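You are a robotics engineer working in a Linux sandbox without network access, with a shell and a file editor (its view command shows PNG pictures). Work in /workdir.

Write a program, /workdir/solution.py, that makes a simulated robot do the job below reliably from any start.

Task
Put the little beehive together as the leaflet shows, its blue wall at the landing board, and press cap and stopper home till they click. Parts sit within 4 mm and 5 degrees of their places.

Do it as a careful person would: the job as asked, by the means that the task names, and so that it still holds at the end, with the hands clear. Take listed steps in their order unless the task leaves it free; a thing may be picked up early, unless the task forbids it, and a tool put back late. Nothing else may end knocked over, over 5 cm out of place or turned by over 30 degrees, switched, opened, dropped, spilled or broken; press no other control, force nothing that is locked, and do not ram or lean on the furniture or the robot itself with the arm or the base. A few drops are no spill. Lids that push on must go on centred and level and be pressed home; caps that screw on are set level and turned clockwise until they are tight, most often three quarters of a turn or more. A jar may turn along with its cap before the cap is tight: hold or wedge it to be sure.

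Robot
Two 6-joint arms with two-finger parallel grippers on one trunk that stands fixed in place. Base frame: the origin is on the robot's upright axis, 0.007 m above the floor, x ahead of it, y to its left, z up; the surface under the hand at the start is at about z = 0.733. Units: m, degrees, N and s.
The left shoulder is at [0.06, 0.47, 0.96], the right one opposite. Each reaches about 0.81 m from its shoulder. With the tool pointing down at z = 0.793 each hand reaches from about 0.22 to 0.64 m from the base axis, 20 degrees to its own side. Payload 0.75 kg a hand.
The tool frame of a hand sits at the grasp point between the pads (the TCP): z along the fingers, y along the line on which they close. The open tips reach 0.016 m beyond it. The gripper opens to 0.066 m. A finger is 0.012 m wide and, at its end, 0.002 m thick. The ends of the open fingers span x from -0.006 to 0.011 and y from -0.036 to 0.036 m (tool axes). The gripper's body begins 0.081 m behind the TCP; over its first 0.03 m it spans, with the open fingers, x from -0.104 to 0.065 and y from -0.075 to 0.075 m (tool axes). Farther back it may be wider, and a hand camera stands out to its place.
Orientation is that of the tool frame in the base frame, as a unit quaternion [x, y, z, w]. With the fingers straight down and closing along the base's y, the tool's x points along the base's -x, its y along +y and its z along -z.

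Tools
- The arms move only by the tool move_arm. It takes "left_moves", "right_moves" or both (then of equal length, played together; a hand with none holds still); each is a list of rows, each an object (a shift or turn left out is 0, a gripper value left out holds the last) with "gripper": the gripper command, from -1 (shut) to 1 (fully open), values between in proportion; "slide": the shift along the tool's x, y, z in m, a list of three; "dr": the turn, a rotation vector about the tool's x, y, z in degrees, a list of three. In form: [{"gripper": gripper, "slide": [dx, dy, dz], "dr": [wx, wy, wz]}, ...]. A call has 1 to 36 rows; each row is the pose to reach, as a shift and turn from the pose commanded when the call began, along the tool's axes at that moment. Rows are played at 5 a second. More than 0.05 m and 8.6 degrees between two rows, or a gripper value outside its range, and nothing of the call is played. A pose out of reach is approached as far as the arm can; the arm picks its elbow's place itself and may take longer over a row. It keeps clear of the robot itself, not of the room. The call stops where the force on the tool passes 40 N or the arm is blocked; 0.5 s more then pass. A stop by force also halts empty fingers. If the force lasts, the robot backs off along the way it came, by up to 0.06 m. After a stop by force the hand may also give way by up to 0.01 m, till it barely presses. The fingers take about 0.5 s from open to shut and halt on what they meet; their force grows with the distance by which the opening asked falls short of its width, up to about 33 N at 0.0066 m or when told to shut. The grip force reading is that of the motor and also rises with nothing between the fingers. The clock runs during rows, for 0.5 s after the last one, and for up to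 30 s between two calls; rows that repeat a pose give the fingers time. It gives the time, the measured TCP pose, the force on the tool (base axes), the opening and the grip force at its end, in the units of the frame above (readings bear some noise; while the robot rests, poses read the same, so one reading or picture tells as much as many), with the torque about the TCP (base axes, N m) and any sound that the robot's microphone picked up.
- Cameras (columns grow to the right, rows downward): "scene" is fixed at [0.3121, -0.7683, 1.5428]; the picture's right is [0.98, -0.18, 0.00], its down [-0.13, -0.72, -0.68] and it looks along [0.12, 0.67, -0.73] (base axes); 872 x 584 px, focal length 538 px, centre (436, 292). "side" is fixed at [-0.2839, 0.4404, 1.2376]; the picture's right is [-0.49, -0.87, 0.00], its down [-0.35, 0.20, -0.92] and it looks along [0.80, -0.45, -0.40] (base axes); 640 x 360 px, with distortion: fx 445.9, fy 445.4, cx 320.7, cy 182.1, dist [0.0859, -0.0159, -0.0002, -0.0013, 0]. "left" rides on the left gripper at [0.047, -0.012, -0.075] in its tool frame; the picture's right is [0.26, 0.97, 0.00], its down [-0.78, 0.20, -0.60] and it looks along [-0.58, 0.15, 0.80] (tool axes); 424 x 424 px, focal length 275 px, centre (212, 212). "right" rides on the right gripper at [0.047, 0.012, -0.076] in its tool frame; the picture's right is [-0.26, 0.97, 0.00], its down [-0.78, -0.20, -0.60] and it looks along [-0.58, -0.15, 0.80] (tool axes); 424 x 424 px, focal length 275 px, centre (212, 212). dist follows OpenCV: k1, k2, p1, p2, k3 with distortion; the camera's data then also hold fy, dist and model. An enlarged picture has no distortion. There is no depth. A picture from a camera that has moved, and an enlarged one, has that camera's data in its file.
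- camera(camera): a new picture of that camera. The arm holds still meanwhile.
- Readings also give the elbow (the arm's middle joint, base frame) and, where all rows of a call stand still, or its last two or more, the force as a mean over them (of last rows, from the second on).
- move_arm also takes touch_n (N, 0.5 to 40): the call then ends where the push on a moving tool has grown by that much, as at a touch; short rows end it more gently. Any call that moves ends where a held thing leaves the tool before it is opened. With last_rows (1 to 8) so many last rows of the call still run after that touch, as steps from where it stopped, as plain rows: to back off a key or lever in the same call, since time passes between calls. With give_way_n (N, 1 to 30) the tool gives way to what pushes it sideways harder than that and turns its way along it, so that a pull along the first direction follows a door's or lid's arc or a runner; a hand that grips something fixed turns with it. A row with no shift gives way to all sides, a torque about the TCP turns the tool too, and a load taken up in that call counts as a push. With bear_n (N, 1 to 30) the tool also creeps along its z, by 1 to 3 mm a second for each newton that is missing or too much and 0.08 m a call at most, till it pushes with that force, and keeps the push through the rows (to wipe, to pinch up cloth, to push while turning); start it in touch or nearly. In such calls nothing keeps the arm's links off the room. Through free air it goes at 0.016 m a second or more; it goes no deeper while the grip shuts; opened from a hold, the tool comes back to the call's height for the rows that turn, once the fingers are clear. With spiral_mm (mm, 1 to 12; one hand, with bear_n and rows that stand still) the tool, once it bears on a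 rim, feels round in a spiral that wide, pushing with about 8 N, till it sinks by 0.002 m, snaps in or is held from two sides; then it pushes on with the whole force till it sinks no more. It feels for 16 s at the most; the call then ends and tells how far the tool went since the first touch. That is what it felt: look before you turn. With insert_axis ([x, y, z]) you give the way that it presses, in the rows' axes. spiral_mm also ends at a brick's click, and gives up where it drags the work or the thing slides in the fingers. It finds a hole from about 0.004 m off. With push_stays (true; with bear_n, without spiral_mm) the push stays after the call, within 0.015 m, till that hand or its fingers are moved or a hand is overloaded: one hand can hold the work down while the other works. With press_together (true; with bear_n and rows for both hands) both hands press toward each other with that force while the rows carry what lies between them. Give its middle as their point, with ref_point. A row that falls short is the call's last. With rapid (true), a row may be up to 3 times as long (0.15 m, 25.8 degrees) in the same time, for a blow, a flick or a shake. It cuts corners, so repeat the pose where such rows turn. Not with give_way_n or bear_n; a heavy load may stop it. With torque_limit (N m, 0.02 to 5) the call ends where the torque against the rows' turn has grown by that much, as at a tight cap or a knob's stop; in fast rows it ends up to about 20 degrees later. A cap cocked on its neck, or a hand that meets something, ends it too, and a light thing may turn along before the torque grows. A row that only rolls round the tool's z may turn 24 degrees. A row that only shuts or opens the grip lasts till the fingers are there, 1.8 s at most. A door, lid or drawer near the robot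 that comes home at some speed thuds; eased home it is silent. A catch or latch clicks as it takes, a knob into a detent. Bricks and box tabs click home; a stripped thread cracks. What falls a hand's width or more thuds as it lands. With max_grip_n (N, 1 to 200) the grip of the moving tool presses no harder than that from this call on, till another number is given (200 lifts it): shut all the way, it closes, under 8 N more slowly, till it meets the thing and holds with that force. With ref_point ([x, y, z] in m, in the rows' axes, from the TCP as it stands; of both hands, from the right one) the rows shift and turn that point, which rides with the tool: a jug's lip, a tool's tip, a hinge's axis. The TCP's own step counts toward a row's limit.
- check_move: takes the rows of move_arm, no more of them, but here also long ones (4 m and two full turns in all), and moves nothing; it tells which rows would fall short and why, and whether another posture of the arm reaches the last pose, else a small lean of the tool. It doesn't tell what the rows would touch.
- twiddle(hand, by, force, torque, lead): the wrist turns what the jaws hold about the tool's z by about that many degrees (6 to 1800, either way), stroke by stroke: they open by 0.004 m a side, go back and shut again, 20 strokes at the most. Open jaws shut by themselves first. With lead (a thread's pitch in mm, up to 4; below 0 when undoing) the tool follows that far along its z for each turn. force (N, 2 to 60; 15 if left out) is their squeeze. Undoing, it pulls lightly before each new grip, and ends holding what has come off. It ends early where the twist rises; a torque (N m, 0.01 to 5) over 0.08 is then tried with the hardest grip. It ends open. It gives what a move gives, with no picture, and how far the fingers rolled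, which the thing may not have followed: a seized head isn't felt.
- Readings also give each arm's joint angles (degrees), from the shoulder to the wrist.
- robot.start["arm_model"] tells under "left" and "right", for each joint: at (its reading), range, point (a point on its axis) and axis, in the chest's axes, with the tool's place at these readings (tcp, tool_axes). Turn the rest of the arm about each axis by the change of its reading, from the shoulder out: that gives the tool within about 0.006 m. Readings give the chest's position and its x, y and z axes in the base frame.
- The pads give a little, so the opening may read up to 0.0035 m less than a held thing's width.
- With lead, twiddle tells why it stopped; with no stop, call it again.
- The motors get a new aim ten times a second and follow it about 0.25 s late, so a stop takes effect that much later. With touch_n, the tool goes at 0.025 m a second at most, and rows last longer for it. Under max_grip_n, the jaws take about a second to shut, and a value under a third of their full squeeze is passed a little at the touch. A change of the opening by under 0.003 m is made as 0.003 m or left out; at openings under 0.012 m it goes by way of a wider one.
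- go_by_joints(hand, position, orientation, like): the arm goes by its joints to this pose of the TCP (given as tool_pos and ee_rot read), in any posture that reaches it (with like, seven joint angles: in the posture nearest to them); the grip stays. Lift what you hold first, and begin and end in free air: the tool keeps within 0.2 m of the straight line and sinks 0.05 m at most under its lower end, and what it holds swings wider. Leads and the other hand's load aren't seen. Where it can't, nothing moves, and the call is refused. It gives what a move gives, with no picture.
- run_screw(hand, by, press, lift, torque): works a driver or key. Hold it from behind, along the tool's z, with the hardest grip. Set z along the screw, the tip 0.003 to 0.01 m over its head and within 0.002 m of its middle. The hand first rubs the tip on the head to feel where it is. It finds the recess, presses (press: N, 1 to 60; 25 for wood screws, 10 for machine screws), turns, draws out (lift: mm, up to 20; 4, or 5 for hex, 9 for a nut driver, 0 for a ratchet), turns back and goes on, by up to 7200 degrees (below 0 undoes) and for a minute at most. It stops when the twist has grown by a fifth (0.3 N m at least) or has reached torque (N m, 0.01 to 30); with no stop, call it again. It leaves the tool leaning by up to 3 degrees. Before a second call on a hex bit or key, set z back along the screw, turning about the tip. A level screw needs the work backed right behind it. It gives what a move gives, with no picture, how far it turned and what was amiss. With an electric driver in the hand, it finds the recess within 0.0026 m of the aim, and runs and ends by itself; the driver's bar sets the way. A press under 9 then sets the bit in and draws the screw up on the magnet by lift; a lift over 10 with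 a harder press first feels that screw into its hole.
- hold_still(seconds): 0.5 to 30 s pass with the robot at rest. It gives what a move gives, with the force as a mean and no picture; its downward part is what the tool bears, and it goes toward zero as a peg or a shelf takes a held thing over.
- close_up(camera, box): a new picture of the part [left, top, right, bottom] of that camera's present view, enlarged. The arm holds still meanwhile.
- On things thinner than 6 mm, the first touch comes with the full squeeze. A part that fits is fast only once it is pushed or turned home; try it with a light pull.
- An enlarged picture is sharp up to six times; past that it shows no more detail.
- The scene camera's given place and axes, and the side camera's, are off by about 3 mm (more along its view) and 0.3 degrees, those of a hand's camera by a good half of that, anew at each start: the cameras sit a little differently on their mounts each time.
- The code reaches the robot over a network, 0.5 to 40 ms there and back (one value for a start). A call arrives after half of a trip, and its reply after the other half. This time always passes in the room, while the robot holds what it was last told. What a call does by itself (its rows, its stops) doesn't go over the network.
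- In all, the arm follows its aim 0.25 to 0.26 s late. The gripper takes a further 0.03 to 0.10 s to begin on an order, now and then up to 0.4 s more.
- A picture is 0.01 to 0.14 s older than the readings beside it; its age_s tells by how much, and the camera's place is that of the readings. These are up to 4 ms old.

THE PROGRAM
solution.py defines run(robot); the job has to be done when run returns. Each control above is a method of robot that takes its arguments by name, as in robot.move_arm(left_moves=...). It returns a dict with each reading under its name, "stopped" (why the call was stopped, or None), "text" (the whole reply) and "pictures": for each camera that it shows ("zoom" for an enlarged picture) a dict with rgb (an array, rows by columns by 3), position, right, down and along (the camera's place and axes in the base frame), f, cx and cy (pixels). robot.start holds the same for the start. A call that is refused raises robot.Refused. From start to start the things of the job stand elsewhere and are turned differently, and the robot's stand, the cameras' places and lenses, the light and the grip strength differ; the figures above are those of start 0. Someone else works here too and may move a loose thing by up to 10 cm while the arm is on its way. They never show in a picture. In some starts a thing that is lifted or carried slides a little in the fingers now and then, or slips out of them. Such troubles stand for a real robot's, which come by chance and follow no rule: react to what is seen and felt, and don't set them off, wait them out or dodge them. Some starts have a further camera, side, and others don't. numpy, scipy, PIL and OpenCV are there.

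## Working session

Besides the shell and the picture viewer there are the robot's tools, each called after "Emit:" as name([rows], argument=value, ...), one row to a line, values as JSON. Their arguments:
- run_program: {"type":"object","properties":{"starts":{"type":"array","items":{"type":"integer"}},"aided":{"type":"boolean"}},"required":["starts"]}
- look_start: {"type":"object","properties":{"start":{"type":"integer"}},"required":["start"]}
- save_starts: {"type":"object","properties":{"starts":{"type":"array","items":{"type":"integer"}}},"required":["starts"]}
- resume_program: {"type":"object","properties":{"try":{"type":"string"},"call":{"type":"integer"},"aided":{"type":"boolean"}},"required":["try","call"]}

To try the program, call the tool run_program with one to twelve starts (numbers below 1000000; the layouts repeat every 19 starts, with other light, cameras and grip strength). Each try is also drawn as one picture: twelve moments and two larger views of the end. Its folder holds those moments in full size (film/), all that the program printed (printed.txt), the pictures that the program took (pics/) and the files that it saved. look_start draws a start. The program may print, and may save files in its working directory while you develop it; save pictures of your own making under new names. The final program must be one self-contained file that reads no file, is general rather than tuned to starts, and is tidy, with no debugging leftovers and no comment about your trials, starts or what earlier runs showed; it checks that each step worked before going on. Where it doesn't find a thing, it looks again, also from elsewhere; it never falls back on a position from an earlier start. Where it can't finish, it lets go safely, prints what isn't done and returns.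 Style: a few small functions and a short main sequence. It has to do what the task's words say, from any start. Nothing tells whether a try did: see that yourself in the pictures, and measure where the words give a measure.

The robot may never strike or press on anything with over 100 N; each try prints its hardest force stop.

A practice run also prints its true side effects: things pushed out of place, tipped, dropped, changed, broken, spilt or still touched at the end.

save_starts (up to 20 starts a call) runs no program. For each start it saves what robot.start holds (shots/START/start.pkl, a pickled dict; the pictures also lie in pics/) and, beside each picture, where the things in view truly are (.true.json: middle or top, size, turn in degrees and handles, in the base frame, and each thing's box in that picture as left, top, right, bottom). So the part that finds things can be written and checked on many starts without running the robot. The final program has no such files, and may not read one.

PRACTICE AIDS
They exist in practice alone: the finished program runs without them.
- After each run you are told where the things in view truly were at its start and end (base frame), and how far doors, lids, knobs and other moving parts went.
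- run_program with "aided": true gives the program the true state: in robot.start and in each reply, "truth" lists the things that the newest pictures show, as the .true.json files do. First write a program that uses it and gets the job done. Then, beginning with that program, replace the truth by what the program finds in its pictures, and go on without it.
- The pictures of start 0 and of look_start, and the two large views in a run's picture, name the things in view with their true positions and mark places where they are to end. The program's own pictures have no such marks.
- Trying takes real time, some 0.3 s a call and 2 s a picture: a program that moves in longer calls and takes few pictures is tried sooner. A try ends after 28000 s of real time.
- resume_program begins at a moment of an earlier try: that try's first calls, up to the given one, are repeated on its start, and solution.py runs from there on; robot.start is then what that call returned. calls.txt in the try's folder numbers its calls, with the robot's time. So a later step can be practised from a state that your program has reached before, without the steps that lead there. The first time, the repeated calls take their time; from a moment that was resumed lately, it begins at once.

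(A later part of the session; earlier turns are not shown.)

```bash
cd /workdir && cat src/a_geometry.py src/b_parts.py
```

```text
"""Assembles the little beehive with two arms.

Every part is known as a few convex solids. Their edges are fitted to the pictures, which tells
where the parts and the hands truly are; grasps and ways are planned on the same solids.
"""
import copy
import functools
import itertools
import operator

import cv2
import numpy as np
from scipy.spatial import ConvexHull
from scipy.spatial.transform import Rotation

MM = 0.001
DEG = np.pi / 180
UP = np.array([0.0, 0.0, 1.0])
first, inv = operator.itemgetter(0), np.linalg.inv


class Trouble(Exception):
    """A step did not work out."""


# ---------------------------------------------------------------- poses

def pose(position=(0, 0, 0), rotation=None):
    T = np.eye(4)
    T[:3, 3] = position
    if rotation is not None:
        T[:3, :3] = rotation
    return T


def shift(x=0.0, y=0.0, z=0.0):
    """A translation given in millimetres."""
    return pose(np.array([x, y, z], float) * MM)


def turn(axis, degrees):
    i, j = {"x": (1, 2), "y": (2, 0), "z": (0, 1)}[axis]
    T = np.eye(4)
    T[i, i] = T[j, j] = np.cos(degrees * DEG)
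    T[j, i] = np.sin(degrees * DEG)
    T[i, j] = -T[j, i]
    return T


def apply(T, points):
    return np.asarray(points) @ T[:3, :3].T + T[:3, 3]


def rotvec(R):
    return Rotation.from_matrix(R).as_rotvec()


def motion(twist, pivot):
    """The rigid motion that turns about the pivot by twist[3:] and shifts by twist[:3]."""
    R = cv2.Rodrigues(np.asarray(twist[3:], float))[0]
    return pose(pivot + twist[:3] - R @ pivot, R)


def offset(A, B):
    """Shift and rotation vector, in base axes, that lead from pose A to pose B."""
    return np.r_[B[:3, 3] - A[:3, 3], rotvec(B[:3, :3] @ A[:3, :3].T)]


def nudged(T, twist):
    return motion(np.asarray(twist, float), T[:3, 3]) @ T


def apart(A, B):
    """Distance in millimetres and angle in degrees between two poses."""
    d = offset(A, B)
    return np.linalg.norm(d[:3]) / MM, np.linalg.norm(d[3:]) / DEG


def line(A, B, mm, degrees):
    """Poses on the straight way from A to B, no farther apart than given."""
    n = int(max(np.divide(apart(A, B), (mm, degrees)))) + 1
    return [nudged(A, offset(A, B) * k / n) for k in range(1, n + 1)]


def unit(v):
    return v / (np.linalg.norm(v, axis=-1, keepdims=True) + 1e-12)


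def heading(T):
    return np.arctan2(T[1, 0], T[0, 0]) / DEG


def grid(x, y, z):
    return list(itertools.product(*map(np.atleast_1d, (x, y, z))))


def around(points, reach):
    """The corners of a box that holds the points with so many millimetres to spare."""
    points = np.atleast_2d(points)
    return np.array(grid(*zip(points.min(0) - reach * MM, points.max(0) + reach * MM)))


# ---------------------------------------------------------------- solids

class Solid:
    """A convex solid of one colour, from corners in millimetres."""

    def __init__(self, corners, paint):
        hull = ConvexHull(np.unique(np.round(np.array(corners, float), 9), axis=0) * MM)
        self.corners, self.paint = hull.points[hull.vertices], paint
        self.planes = hull.equations[np.unique(hull.equations.round(5) + 0.0, axis=0, return_index=True)[1]]

    def edge_points(self, step=1.5 * MM):
        """Rows of point, tangent, the two face normals and the length of edge it stands for."""
        on = np.abs(self.corners @ self.planes[:, :3].T + self.planes[:, 3]) < 1e-6
        rows = []
        for i, j in zip(*np.nonzero(np.triu(on.astype(int) @ on.T, 1) == 2)):
            a, b = self.corners[i], self.corners[j]
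            length = np.linalg.norm(b - a)
            n = max(1, int(length / step))
            rest = np.r_[unit(b - a), self.planes[on[i] & on[j], :3].ravel(), length / n]
            rows.append(np.c_[a + np.outer((np.arange(n) + 0.5) / n, b - a), np.tile(rest, (n, 1))])
        return np.vstack(rows)


def box(x, y, z, paint, bevel=0.0):
    """A box; a single number is a half width, and the bevel takes off its top edges."""
    x, y, z = [(-v, v) if np.isscalar(v) else sorted(v) for v in (x, y, z)]
    b = np.broadcast_to(bevel, 4)
    top = itertools.product((x[0] + b[0], x[1] - b[1]), (y[0] + b[2], y[1] - b[3]), z[1:])
    return Solid([*itertools.product(x, y, (z[0], z[1] - b.max())), *top], paint)


def disc(radius, z, paint, x=0.0, bevel=0.0, taper=0.0):
    """A cylinder; the bevel takes off its upper edge and the taper its lower one."""
    rings = [(radius - taper, z[0]), (radius, z[0] + taper), (radius, z[1] - bevel), (radius - bevel, z[1])]
    return Solid([(x + r * np.cos(a), r * np.sin(a), h) for r, h in rings
                  for a in np.arange(24) * 15 * DEG], paint)


class Shape:
    """A rigid set of solids."""

    def __init__(self, solids):
        self.solids = solids
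        self.corners = np.vstack([s.corners for s in solids])
        self.low, self.high = self.corners.min(0), self.corners.max(0)
        self.middle, self.radius = (self.low + self.high) / 2, np.linalg.norm(self.high - self.low) / 2
        self.edges = np.vstack([s.edge_points() for s in solids])
        self.rank = np.arange(len(self.edges)) * 0.618034 % 1
        self.blocks = [((s.corners.max(0) + s.corners.min(0)) / 2, np.ptp(s.corners, axis=0) / 2) for s in solids]
        points = np.vstack([self.corners, self.edges[:, :3]])
        points = points[np.argsort(-np.linalg.norm((points - self.middle) / (self.high - self.low), axis=1))]
        points = points[np.unique(np.floor((points - self.middle) / (14 * MM)), axis=0, return_index=True)[1]]
        self.balls = np.c_[points, np.zeros(len(points))]


class Body:
    """A shape at a pose in the base frame; its base is the body or the arm that bears it."""

    def __init__(self, name, shape, T, base=None):
        self.name, self.shape, self.T, self.base, self.home = name, shape, T, base, T
        self.misses = []  # the grasps that have failed on it

    @property
    def middle(self):
        return apply(self.T, self.shape.middle)

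    @property
    def corners(self):
        return apply(self.T, self.shape.corners)


def move(group, T):
    """Gives the first body this pose, and takes the others along."""
    M = T @ inv(group[0].T)
    for body in group:
        body.T = M @ body.T
# ---------------------------------------------------------------- the parts (millimetres)

COLOURS = {  # brightness against the mat, log(red / green), log(blue / green), and their spreads
    "mat": (0.0, -0.10, -0.27, 0.5, 0.06, 0.08), "oak": (-0.1, 0.35, -0.50, 0.4, 0.08, 0.17),
    "pine": (0.3, 0.23, -0.40, 0.4, 0.07, 0.13), "blue": (-0.1, -0.22, 0.05, 0.4, 0.14, 0.11),
    "white": (0.4, 0.07, -0.13, 0.4, 0.07, 0.10), "brown": (-0.6, 0.31, -0.30, 0.35, 0.11, 0.12),
    "yellow": (0.0, 0.23, -1.15, 0.6, 0.14, 0.42), "green": (-0.1, -0.42, -0.42, 0.4, 0.18, 0.16),
    "red": (-0.3, 0.95, -0.18, 0.5, 0.40, 0.15), "pink": (0.1, 0.58, 0.11, 0.5, 0.20, 0.10),
    "zinc": (0.3, 0.03, -0.04, 0.45, 0.08, 0.12), "black": (-1.0, 0.06, -0.06, 0.5, 0.10, 0.16),
    "mesh": (-0.1, 0.08, -0.12, 0.8, 0.08, 0.10), "hole": (-0.9, 0.05, -0.35, 0.6, 0.16, 0.25),
    "robot": (-0.7, 0.07, -0.10, 0.5, 0.08, 0.10),
}
PAINTS, HUES = list(COLOURS), np.float32(list(COLOURS.values()))
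SIGNS = list(itertools.product((-1, 1), (-1, 1)))


def floor_shape():
    solids = [box(115, 77, (16, 30), "oak"), box(50, (-104, -77), (22, 30), "oak")]
    solids += [box((80 * s, 110 * s), 77, (0, 16), "oak") for s in (-1, 1)]
    post = (((92.9, 115), (54.9, 77)), ((87, 115), (68.2, 77)), ((106.2, 115), (49, 77)), ((87, 95.8), (49, 57.8)))
    solids += [box(np.multiply(x, sx), np.multiply(y, sy), (30, 135), "oak", 1.5) for sx, sy in SIGNS for x, y in post]
    return Shape(solids)


def long_wall_shape(paint, rail_top):
    """The notched ledge is on the +y side, the rails for a slide on the -y side."""
    solids = [box(92.5, 5, (0, 105), paint), box(86, (5, 13), (78.3, 86.8), "pine")]
    solids += [box((max(x - 7.5, -86), min(x + 7.5, 86)), (5, 13), (86.8, 93.6), "pine", 2)
               for x in 35 * (np.arange(6) - 2.5)]
    for s in (-1, 1):
        solids += [box((22.4 * s, 28.4 * s), (-13, -5), (20, rail_top), "zinc"),
                   box((17 * s, 28.4 * s), (-13, -9), (20, rail_top), "zinc")]
    return Shape(solids)


def frame_shape():
    bars = [box(7.9, (40 * s, 46 * s), (0, 76.4), "pine") for s in (-1, 1)]
    return Shape([box(9.5, 56.5, (76.4, 85), "pine"), box(7.9, 46, (0, 6), "pine"), box(1.5, 40, (6, 76.4), "yellow"), *bars])


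def feeder_shape():
    solids = [box(12, 46, (0, 3), "black")]
    for s in (-1, 1):
        solids += [box((9.5 * s, 12 * s), 46, (0, 85), "black"), box(12, (43 * s, 46 * s), (0, 85), "black"),
                   box(9.4, (46 * s, 56.5 * s), (76.4, 85), "black")]
    return Shape(solids)


def slide_shape(paint, *openings):
    return Shape([box(22, (-3, 0), (0, 80), paint), box(7.5, (-17.6, -3), (64, 79.7), paint),
                  *(box(x, (-3.02, 0.02), z, look) for x, z, look in openings)])


SHAPES = {
    "floor": floor_shape(),
    "blue wall": long_wall_shape("blue", 48),
    "white wall": long_wall_shape("white", 55),
    "end wall": Shape([box(54.5, 5, (0, 105), "pine", 1.5)]),
    "yellow slide": slide_shape("yellow", *((12, (z, z + 4), "hole") for z in (4, 10, 16))),
    "green slide": slide_shape("green", (15, (11, 47), "mesh")),
    "feeder": feeder_shape(),
    "slab": Shape([box(7.6, 39, (0, 76), "white", 2)]),
    "frame": frame_shape(),
    "crown board": Shape([box(95, 48, (0, 4.7), "pine"), box(86, 57, (0, 4.7), "pine"),
                          box((13.2, 26.6), 25.7, (4.7, 22.7), "brown", 1),
                          disc(7, (4, 4.72), "mat", -17.5), disc(9.1, (4, 4.72), "mat", 70)]),
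    "cage": Shape([disc(6.4, (0, 51.5), "yellow", taper=1.3), disc(13.1, (51.5, 62.3), "yellow"), disc(5.9, (62.3, 70), "yellow")]),
    "stopper": Shape([disc(8.8, (0, 4.7), "red", taper=1.1), disc(12.5, (4.7, 17.2), "red", bevel=1)]),
    "cap": Shape([disc(10.6, (0, 14), "pink", bevel=1)]),
    "roof": Shape([box(126, 88, (44.5, 47.5), "zinc"), box(123.3, 85.4, (0, 44.5), "blue"),
                   box(39.5, 7.6, (47.5, 67.3), "brown", 1)]),
    "wall rack": Shape([box(105.2, (-103.4, 65), (0, 20), "brown")]),
    "holder": Shape([box(100, 24.5, (0, 25.5), "brown"), box((62.5, 77.5), 7.5, (20, 25.52), "hole"),
                     *(box((x - 23, x + 23), 2.3, (20, 25.52), "hole") for x in (-68, 2))]),
    "frame rack": Shape([box((-244.3, 18), 58, (0, 20), "brown")]),
}
HIVE = Shape([box(115, 82, (0, 135), "oak")])
STOCK = {
    "wall rack": [("white wall", shift(0, 50.1, 6)), ("blue wall", shift(0, 0, 6)),
                  ("end wall", shift(0, -46.3, 6)), ("end wall", shift(0, -88.2, 6))],
    "frame rack": [("slab", shift(0, 0, 6)), *(("frame", shift(-93.1 - 44.1 * k, 0, 6)) for k in range(4))],
}
SLOTS = {  # where else parts may be stowed
    "frame rack": [("feeder", shift(-46, 0, 6))],
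    "holder": [*(("cage", shift(x, 0, 6)) for x in (-70, 70)),
               *((name, shift(x, 0, 6) @ turn("z", yaw) @ shift(y=1.5))
                 for name in ("yellow slide", "green slide") for x in (-68, 0, 68) for yaw in (0, 180))],
}
LONG_WALL_PINCHES = [("y", 10, grid((-70, -35, 0, 35, 70), 0, 95) + grid((-78, 78), 0, (20, 60)))]
SLIDE_PINCHES = [("x", 15, grid(0, (-9, -12.5), 72)), ("x", 44, grid(0, -5.5, (45, 68)) + grid(0, -2.5, 74) + grid(0, -1.5, (12, 40))),
                 ("y", 3, grid((-15, 15), -1.5, (27, 54))), ("z", 15.7, grid(0, -9, 72))]
PINCHES = {  # the axis along which the fingers close, the width between them and the points between their tips
    "floor": [(axis, 28, grid((-101, 101), (-63, 63), 118)) for axis in "xy"],
    "blue wall": LONG_WALL_PINCHES, "white wall": LONG_WALL_PINCHES,
    "end wall": [("y", 10, grid((-40, -20, 0, 20, 40), 0, 90) + grid((-42, 42), 0, (24, 55)))],
    "yellow slide": SLIDE_PINCHES, "green slide": SLIDE_PINCHES,
    "feeder": [("x", 24, grid(0, (-34, -17, 0, 17, 34), 78) + grid(0, (-34, 34), (14, 45)))],
    "slab": [("x", 15.2, grid(0, (-27, -13, 0, 13, 27), 67.5) + grid(0, (-27, 27), (12, 38)))],
    "frame": [("x", 19, grid(0, (-40, -20, 0, 20, 40), 77)), ("x", 15.8, grid(0, (-39, 39), (12, 45)))],
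    "crown board": [("x", 13.4, grid(19.9, (-15, 0, 15), 12)), ("z", 4.7, grid((-60, -10), (-44, 44), 2.35))],
    "cage": [("round", 26.2, grid(0, 0, 57)), ("round", 12.8, grid(0, 0, 25))],
    "stopper": [("round", 25, grid(0, 0, 11))],
    "cap": [("round", 21.2, grid(0, 0, 7))],
    "roof": [("y", 15.2, grid((-28, -14, 0, 14, 28), 0, 55))],
}
HEFT = {"floor": 0, "blue wall": 1.2, "white wall": 1.2, "end wall": 0.7, "feeder": 0.7, "slab": 1.0, "frame": 0.5,
        "crown board": 0.7, "roof": 3.0}  # newtons; the other parts weigh next to nothing
```

```bash
cd /workdir && cat src/e_arm.py src/f_bench.py src/g_ways.py
```

```text
# ---------------------------------------------------------------- one arm

class Friction:
    """A joint rests anywhere in a band about its command; this keeps track of the bands' middles and half widths."""

    HALF = np.array([0.1, 0.8, 0.3, 0.2, 0.2, 0.2]) * DEG
    DRIFT = np.array([[0.08, 0.3, 0.25, 0.15, 0.2, 0.1], [0.01, 0.12, 0.04, 0.02, 0.02, 0.02]]).T * DEG

    def __init__(self):
        self.bands = np.c_[np.zeros(6), self.HALF]
        self.covariance = np.eye(2) * np.c_[np.full(6, DEG), self.HALF / 2][:, None] ** 2

    def lag(self, sense):
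        """How far the joints trail their commands, when they turn forward (1), back (-1) or are to rest (0)."""
        return self.bands[:, 0] - sense * self.bands[:, 1]

    def learn(self, sense, lag, went):
        self.covariance += np.eye(2) * self.DRIFT[:, None] ** 2 * (0.02 + np.abs(went[:5]).max() / (30 * DEG))
        stuck = sense * went < 0.06 * DEG
        miss = lag - self.lag(sense) - stuck * sense * self.HALF / 8
        for j in np.nonzero(sense)[0]:
            row = np.array([1, -sense[j]])
            gain = self.covariance[j] @ row / (row @ self.covariance[j] @ row + (0.08 * DEG) ** 2)
            self.bands[j] += gain * miss[j]
            self.covariance[j] -= np.outer(gain, row @ self.covariance[j]) * (not stuck[j])
        self.bands[:, 1] = np.clip(self.bands[:, 1], 0, 2.5 * self.HALF)


class Arm:
    """Moves one hand to true poses, allowing for joint friction and for the errors of the readings."""

    LOCAL = np.r_[[0.6 * MM] * 3, [0.2 * DEG] * 3] ** 2
    PRIOR = np.r_[np.array([0.5, 0.8, 0.8, 1.5, 1.5, 1.2, 0.4, 0.4, 0.4, 0.4, 0.7, 0.3, 0.3, 0.3, 0.15, 0.15]) * DEG,
                  [8 * MM] * 3, [0.6 * MM] * 3] ** 2

    def __init__(self, robot, side):
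        start = robot.start
        self.robot, self.side = robot, side
        self.origin = start["chest position"] + np.array(start["arm_model"][side]["point"][1]) @ start["chest axes"]
        self.errors, self.covariance = np.zeros(28), np.diag(np.r_[self.LOCAL, self.PRIOR])
        self.friction = Friction()
        self.held, self.hold = None, None  # the part in the hand, and the tool's pose in that part's frame
        self.clicked = False
        self.note(start)
        self.aim = self.read
        view = View(start["pictures"][side])
        fit([view], [Body("fingers", OPEN_FINGERS, self.read)], [Play([view], spread(2, 0.2))], limits=(18, 9, 4), spacing=3)
        self.view, self.mount = view, inv(self.read) @ view.T

    @property
    def shoulder(self):
        return self.origin + self.errors[22:25]

    @property
    def lens(self):
        self.view.T = self.T @ self.mount
        return self.view

    def note(self, reply):
        self.read = pose(reply[self.side + "_tool_pos"], Rotation.from_quat(reply[self.side + "_ee_rot"]).as_matrix())
        self.q = backward(self.origin, self.read)
        self.gap = reply[self.side + "_finger_gap"] / MM
        self.force = np.array(reply[self.side + "_wrist_force"])
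        self.T, self.moved = nudged(self.read, self.effects(self.q) @ self.errors), True
        if self.held:
            self.held.T = self.T @ inv(self.hold)

    def effects(self, q):
        """How each kind of error moves the tool: a local one, joint zeros and gains, base and tool."""
        T, J = forward(self.shoulder, q)[0], jacobian(self.shoulder, q)
        lean = np.vstack([np.cross(np.eye(3), T[:3, 3] - self.shoulder).T, np.eye(3)])
        tool = np.kron(np.eye(2), T[:3, :3])
        return np.hstack([np.eye(6), J, J * (q - [0, 0.5, 1.2, 0, 1.2, 0]), lean[:, :2], tool[:, 3:5],
                          np.eye(6)[:, :3], tool[:, :3]])

    def play(self, riders):
        """The play of the hand's pose, for the views and bodies that ride on it."""
        self.covariance[:6, :6] += np.diag(self.LOCAL) / 2
        A = self.effects(self.q)
        return Play(riders, np.linalg.cholesky(A @ self.covariance @ A.T), self.T[:3, 3])

    def learn(self, play):
        """Takes in where the pictures have put that play."""
        A, before = self.effects(self.q), play.basis @ play.basis.T
        gain = self.covariance @ A.T @ inv(before)
        self.errors += gain @ (offset(self.read, nudged(self.T, play.basis @ play.amount)) - A @ self.errors)
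        self.covariance -= gain @ (before - play.doubt) @ gain.T
        self.T, self.moved = nudged(self.read, A @ self.errors), False

    def joints_for(self, T):
        """The joint readings at which the hand truly has this pose."""
        q = backward(self.shoulder, T)
        for _ in range(2):
            q = backward(self.origin, nudged(T, -self.effects(q) @ self.errors))
        return q

    def send(self, aims, gap=None):
        """Plays commanded poses and sets the finger gap near their end."""
        for done in range(0, len(aims), 36):
            chunk = np.array(aims[done:done + 36])
            rows = [{"slide": D[:3, 3].tolist(), "dr": (rotvec(D[:3, :3]) / DEG).tolist()} for D in inv(self.aim) @ chunk]
            if gap is not None and done + 36 >= len(aims):
                rows[-3:][0]["gripper"] = float(np.clip(gap / 33 - 1, -1, 1))
            reply = self.robot.move_arm(**{self.side + "_moves": rows})
            self.note(reply)
            self.aim = self.read if reply["stopped"] else chunk[-1]
            self.clicked |= "snap" in reply["text"] or "click" in reply["text"]
            if reply["stopped"]:
                raise Trouble(reply["stopped"])

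    def follow(self, postures, gap=None, free=True):
        """Goes through joint postures, each joint led by the lag that its friction causes."""
        before, mark, sense, aims = self.q, self.q, np.zeros(6), [self.aim]
        for q in postures:
            moves = np.abs(q - mark) > 0.01 * DEG
            sense, mark = np.where(moves, np.sign(q - mark), sense), np.where(moves, q, mark)
            ordered = np.clip(q - self.friction.lag(sense), LIMITS[0] + DEG, LIMITS[1])
            aims += line(aims[-1], forward(self.origin, ordered)[0], 48, 8.3)
        if apart(*aims[-2:])[0] < 2:  # the motors pass over so small a step unless the hand rolls as well
            aims.insert(-1, aims[-1] @ turn("z", -0.55 * (sense[5] or 1)))
        self.send(aims[1:], gap)
        keep = np.exp(-np.abs(self.q - before).max() / (40 * DEG))
        self.errors[:6] *= keep
        self.covariance[:6] *= keep
        self.covariance[:, :6] *= keep
        self.covariance[:6, :6] += np.diag(self.LOCAL) * (1 - keep ** 2)
        if free:
            self.friction.learn(sense, self.q - ordered, self.q - before)

    def glide(self, T, step=15, gap=None, free=True):
        """Moves in a straight line, by so many millimetres a row."""
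        self.follow([self.joints_for(P) for P in line(self.T, T, step, 5)], gap, free)

    def settle(self, T, points, slack, tries=12, free=True):
        """Creeps up on a pose till these points of the tool frame lie within the slack (mm, base axes)."""
        slack, goal = np.broadcast_to(slack, 3) * MM, apply(T, points)
        for attempt in range(tries + 1):
            now = apply(self.T, points)
            miss = (goal - now) / slack
            if np.linalg.norm(miss, axis=1).max() < 1 + 0.08 * attempt or attempt == tries:
                break
            J = jacobian(self.shoulder, self.q)
            rows = np.vstack([(J[:3] + np.cross(J[3:].T, p - self.T[:3, 3]).T) / slack[:, None] for p in now])
            rows = np.vstack([rows / np.sqrt(len(now)), J[3:] / (0.6 * DEG)])
            want = np.r_[miss.ravel() / np.sqrt(len(now)), offset(self.T, T)[3:] / (0.6 * DEG)]
            self.follow([self.q + self.fewest_joints(rows, want)], free=free)
        return np.linalg.norm(miss, axis=1).max()

    def fewest_joints(self, rows, want):
        """The joint step that best meets rows @ step = want, given that each joint that moves scatters."""
        best, scatter = (np.inf, None), (rows ** 2).sum(0) * (0.05 * DEG) ** 2
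        for used in map(np.array, list(itertools.product((False, True), repeat=6))[1:]):
            A, step = rows[:, used], np.zeros(6)
            step[used] = np.linalg.solve(A.T @ A + np.eye(used.sum()) / (6 * DEG) ** 2, A.T @ want)
            cost = ((rows @ step - want) ** 2).sum() + scatter[used].sum()
            best = min(best, (cost, step), key=first)
        return best[1]

    def grip(self, gap):
        self.send([self.aim] * 2, gap)

    def bodies(self):
        """The arm as solids that hide things from the cameras."""
        _, elbow, wrist = forward(self.shoulder, self.q)
        waist = about("z", self.q[0])
        return [*(Body("finger", FINGERS[s], self.T @ shift(y=s * self.gap / 2)) for s in (-1, 1)),
                Body("palm", PALM, self.T),
                Body("forearm", LINK, pose(elbow, waist @ about("y", self.q[1] + self.q[2]))),
                Body("upper arm", LINK, pose(self.shoulder, waist @ about("y", self.q[1] + CRANK)))]

    def balls(self, postures=None, gap=None):
        """Balls that cover the arm and its load."""
        hand = hand_balls(self.gap if gap is None else gap)
        if self.held:
            hand = np.vstack([hand, placed(inv(self.hold), self.held.shape.balls)])
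        return arm_balls(self.shoulder, backward(self.shoulder, self.T[None]) if postures is None else postures, hand)
# ---------------------------------------------------------------- what stands where

TRUNK = Body("trunk", Shape([box((-220, 185), 625, (700, 835), "robot")]), np.eye(4))
TABLE = Shape([box((0, 1200), 1200, (-150, 0), "mat")])

CELL = 4 * MM
GROUND = np.moveaxis(np.mgrid[0:300, -250:250, 0:1][..., 0], 0, -1) * CELL


def cells(points):
    """The rows and columns of points on the map of the table."""
    index = np.rint((points[..., :2] - GROUND[0, 0, :2]) / CELL).astype(np.int32)
    return tuple(np.moveaxis(np.clip(index, 0, np.array(GROUND.shape[:2], np.int32) - 1), -1, 0))


def footprint(shape, poses):
    """A map of what the shape covers at any of these poses."""
    covered = np.zeros(GROUND.shape[:2], np.uint8)
    for T in poses:
        cv2.fillConvexPoly(covered, cv2.convexHull(np.column_stack(cells(apply(T, shape.corners))[::-1])), 1)
    return covered > 0


def distances(covered):
    """A map of the distance to the covered cells in millimetres, negative within them."""
    away = lambda area: cv2.distanceTransform(np.uint8(~area), cv2.DIST_L2, 5) * CELL / MM
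    return away(covered) - away(~covered)


def astray(support):
    """Whether pictures that should show a body fail to."""
    share, count = support
    return count > 30 and share < 0.09


class Bench:
    """The robot, its cameras and all that is known of the things on the table."""

    def __init__(self, robot):
        self.robot, self.side = robot, "scene"
        self.arms = [Arm(robot, "left"), Arm(robot, "right")]
        self.lens = View(robot.start["pictures"]["scene"])
        self.table = Body("table", TABLE, shift(z=742))
        self.bodies, self.lost, self.random = [], [], np.random.default_rng(0)
        self.mat, self.rim = np.zeros(GROUND.shape[:2], bool), np.zeros((1, 2), np.int32)

    def named(self, name):
        return [body for body in self.bodies if body.name == name]

    @property
    def floor(self):
        if not self.named("floor"):
            raise Trouble("the hive's floor is not to be seen")
        return self.named("floor")[0]

    def other(self, arm):
        return self.arms[arm is self.arms[0]]

    def resting(self, *left_out):
        return [body for body in self.bodies if body.base not in self.arms and body not in left_out]

    def loose(self):
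        """The parts that lie by themselves on the table."""
        return [body for body in self.bodies if not body.base and body.name in PINCHES and body.name != "floor"]

    def obstacles(self, *left_out):
        return [TRUNK, self.table, *self.resting(*left_out)]

    def group(self, base):
        return [base, *(body for body in self.bodies if body.base is base)]

    def lose(self, body):
        """Forgets where a body is, with all that it bears."""
        body.base = None
        self.lost.append(self.group(body))
        self.bodies = [other for other in self.bodies if other not in self.lost[-1]]

    def shoot(self, owner, points=None):
        """A new picture by an arm's camera or by the fixed one, enlarged to the points if any are given."""
        lens = owner.lens
        if points is None:
            return View(self.robot.camera(camera=owner.side)["pictures"][owner.side], lens.T, self.limbs())
        pixels = np.clip(lens.project(points)[0], 0, lens.size)
        half = lens.size / 2 * np.clip(((np.ptp(pixels, axis=0) + 30) / lens.size).max(), 0.17, 0.95)
        middle = np.clip((pixels.min(0) + pixels.max(0)) / 2, half, lens.size - half)
        frame = [int(round(v)) for v in (*(middle - half), *(middle + half))]
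        return View(self.robot.close_up(camera=owner.side, box=frame)["pictures"]["zoom"], lens.T, self.limbs())

    def leeway(self, body, scale=1.0):
        """The play of a body on what bears it."""
        if body.base in self.arms:
            hand = body.base.T
            return Play([body], spread((2, 0.7, 2), (3, 3, 1), hand) * scale, apply(hand, PINCH * MM))
        if body.base:
            lean = 0.7 if body.base.name == "floor" else 2
            return Play([body], spread(0.7, (lean, lean, 0.7)) * scale, body.T[:3, 3])
        if body.T[2, 2] < 0.99:
            return Play([body], spread((2, 2, 1), 2) * scale, body.middle)
        return Play(self.group(body), spread((1.2, 1.2, 0.4), (0, 0, 0.06 / body.shape.radius)) * scale)

    def limbs(self):
        return [limb for arm in self.arms for limb in arm.bodies()]

    def glance(self, owner):
        """A wide view, its camera set right by the known things in it."""
        view = self.shoot(owner)
        if owner is not self:
            play = owner.play([view, *self.group(owner)[1:]])
            fit([view], self.resting(), [play], self.group(owner)[1:], (70, 36, 14, 6))
            owner.learn(play)
        return view

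    def chart(self, view):
        """Notes where a view shows the bare mat."""
        pixels, depth = view.project(GROUND + self.table.T[:3, 3])
        bare = (view.paints(pixels)[..., 0] > 0.3) & view.shows(pixels) & (depth > 0.1)
        self.mat |= cv2.medianBlur(np.uint8(bare), 7) > 0
        patches = cv2.findContours(np.uint8(self.mat), cv2.RETR_EXTERNAL, cv2.CHAIN_APPROX_SIMPLE)[0]
        self.rim = cv2.convexHull(max(patches, key=cv2.contourArea, default=self.rim))

    def mat_room(self):
        """A map of the distance to where the table ends, or to where something stands that is no part of the job."""
        reach = cv2.getStructuringElement(cv2.MORPH_ELLIPSE, (35, 35))
        return distances(cv2.morphologyEx(np.uint8(self.mat), cv2.MORPH_CLOSE, reach) == 0)

    def on_table(self, point):
        return cv2.pointPolygonTest(self.rim, np.float32(cells(point)[::-1]), True) * CELL > -35 * MM

    def cameras_on(self, points):
        """The cameras that have a free sight of some of these points."""
        points = np.vstack([points, (points + points.mean(0)) / 2, points.mean(0)])
        for owner in (*self.arms, self):
            pixels, depth = owner.lens.project(points)
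            if (owner.lens.shows(pixels) & (depth < trace(owner.lens, pixels, self.limbs())[0])).mean() > 0.15:
                yield owner

    def look(self, part, points=None, scale=1.0):
        """Sets hands and bodies right by new pictures, enlarged on the part or the points; gives their support."""
        points = part.corners if points is None else points
        hidden = lambda shown: [body for body in self.bodies if body not in shown]
        views, plays, still = [], {}, self.resting()
        for owner in self.cameras_on(points):
            new = [self.shoot(owner, points)]
            if owner is self:
                plays[owner] = Play(new, spread(2, 0.15), points.mean(0))
            else:
                new = [self.shoot(owner)] + new if owner.moved else new
                plays[owner] = owner.play(new + self.group(owner)[1:])
            fit(new[:1], still, [plays[owner]], hidden(still), (16, 6))
            views += new
        if not views:
            return {body: (0.0, 0) for body in self.bodies}
        grounds = {body: self.leeway(body) for body in still if not body.base and body is not part}
        fit(views, still, list(grounds.values()), hidden(still), (8,), 9)
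        own = self.leeway(part, scale)
        fit(views, own.members, [own], hidden(own.members), (int(40 * scale), 30, 12))
        support = fit(views, self.bodies, [own, *plays.values(), *grounds.values()], limits=(8, 5))
        for arm in self.arms:
            if arm in plays:
                arm.learn(plays[arm])
            if arm.held:
                arm.hold = inv(arm.held.T) @ arm.T
        return support
# ---------------------------------------------------------------- ways through free air

def joint_way(arm, start, end):
    """Postures from one to another, a row apart, easing in and out."""
    T = forward(arm.shoulder, np.linspace(start, end, 7))[0]
    rows = int(6 * max(max(mm / 28, degrees / 5.5) for mm, degrees in map(apart, T, T[1:]))) + 2
    share = np.cumsum(np.minimum(np.minimum(np.arange(rows), np.arange(rows)[::-1]) + 1, 3))
    return start + np.outer(share / share[-1], end - start)


def clearance(bench, arm, postures, gap=None, left_out=()):
    """The room that an arm and its load have at each posture."""
    balls = arm.balls(postures, gap)
    return np.minimum(room(balls, bench.obstacles(*left_out)), room_between(balls, bench.other(arm).balls()))


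def detours(random):
    """Ways to leave a tool pose: up or back at first, then at random."""
    for up, back in ((0, 0), (50, 0), (0, 60), (120, 0), (80, 80), (-60, 0)):
        yield 0, lambda T: shift(z=up) @ T @ shift(z=-back)
    for _ in range(250):
        twist = spread(45, 14) @ random.normal(size=6) * random.uniform(0.2, 1.5)
        yield random.random(), lambda T: shift(z=25) @ nudged(T, twist) @ shift(z=-15)


def free_way(arm, start, end, clear, random):
    """Postures that link two others by clear stretches, grown from both ends."""
    outs, ins = [[start]], [[end]]
    for share, leave in detours(random):
        for ways, opposite in ((outs, ins), (ins, outs)):
            way = ways[int(share * len(ways))]
            q = backward(arm.shoulder, leave(forward(arm.shoulder, way[-1])[0]))
            if not np.allclose(q, way[-1]):
                if not (np.isfinite(strain(q)) and clear(way[-1], q)):
                    continue
                ways.append(way := [*way, q])
            for rest in sorted(opposite, key=lambda other: np.abs(other[-1] - q).sum())[:4]:
                if clear(q, rest[-1]):
                    whole = way + rest[::-1] if ways is outs else rest + way[::-1]
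                    for k in range(len(whole) - 2, 0, -1):
                        if clear(whole[k - 1], whole[k + 1]):
                            del whole[k]
                    return whole[1:]
    raise Trouble(f"the {arm.side} arm has no free way")


def travel(bench, arm, T, gap=None):
    """Takes a hand to a pose by a way that keeps clear of everything."""
    start, end = backward(arm.shoulder, np.array([arm.T, T]))
    at_ends = np.r_[clearance(bench, arm, start[None]), clearance(bench, arm, end[None])]

    def clear(a, b):
        postures = np.linspace(a, b, 2 * len(joint_way(arm, a, b)))
        gone = np.linalg.norm(forward(arm.shoulder, postures)[0][:, None, :3, 3] - [arm.T[:3, 3], T[:3, 3]], axis=2)
        return (clearance(bench, arm, postures) > np.minimum((at_ends - 3 * MM + 0.06 * gone).min(1), 22 * MM)).all()

    stations = [arm.q, *(arm.joints_for(forward(arm.shoulder, q)[0]) for q in free_way(arm, start, end, clear, bench.random))]
    arm.follow(np.vstack([joint_way(arm, a, b) for a, b in zip(stations, stations[1:])]), gap)


def park(bench, arm):
    """Folds an arm out of the way, its camera facing the middle of the table; a load stays over the table."""
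    posture = np.array([-22, 12, 72, 0, 85, 0] if arm.held else [-66 * np.sign(arm.shoulder[1]), -25, 115, 0, 72, 0]) * DEG
    if np.abs(arm.q - posture).max() > 10 * DEG:
        travel(bench, arm, forward(arm.shoulder, posture)[0])
```

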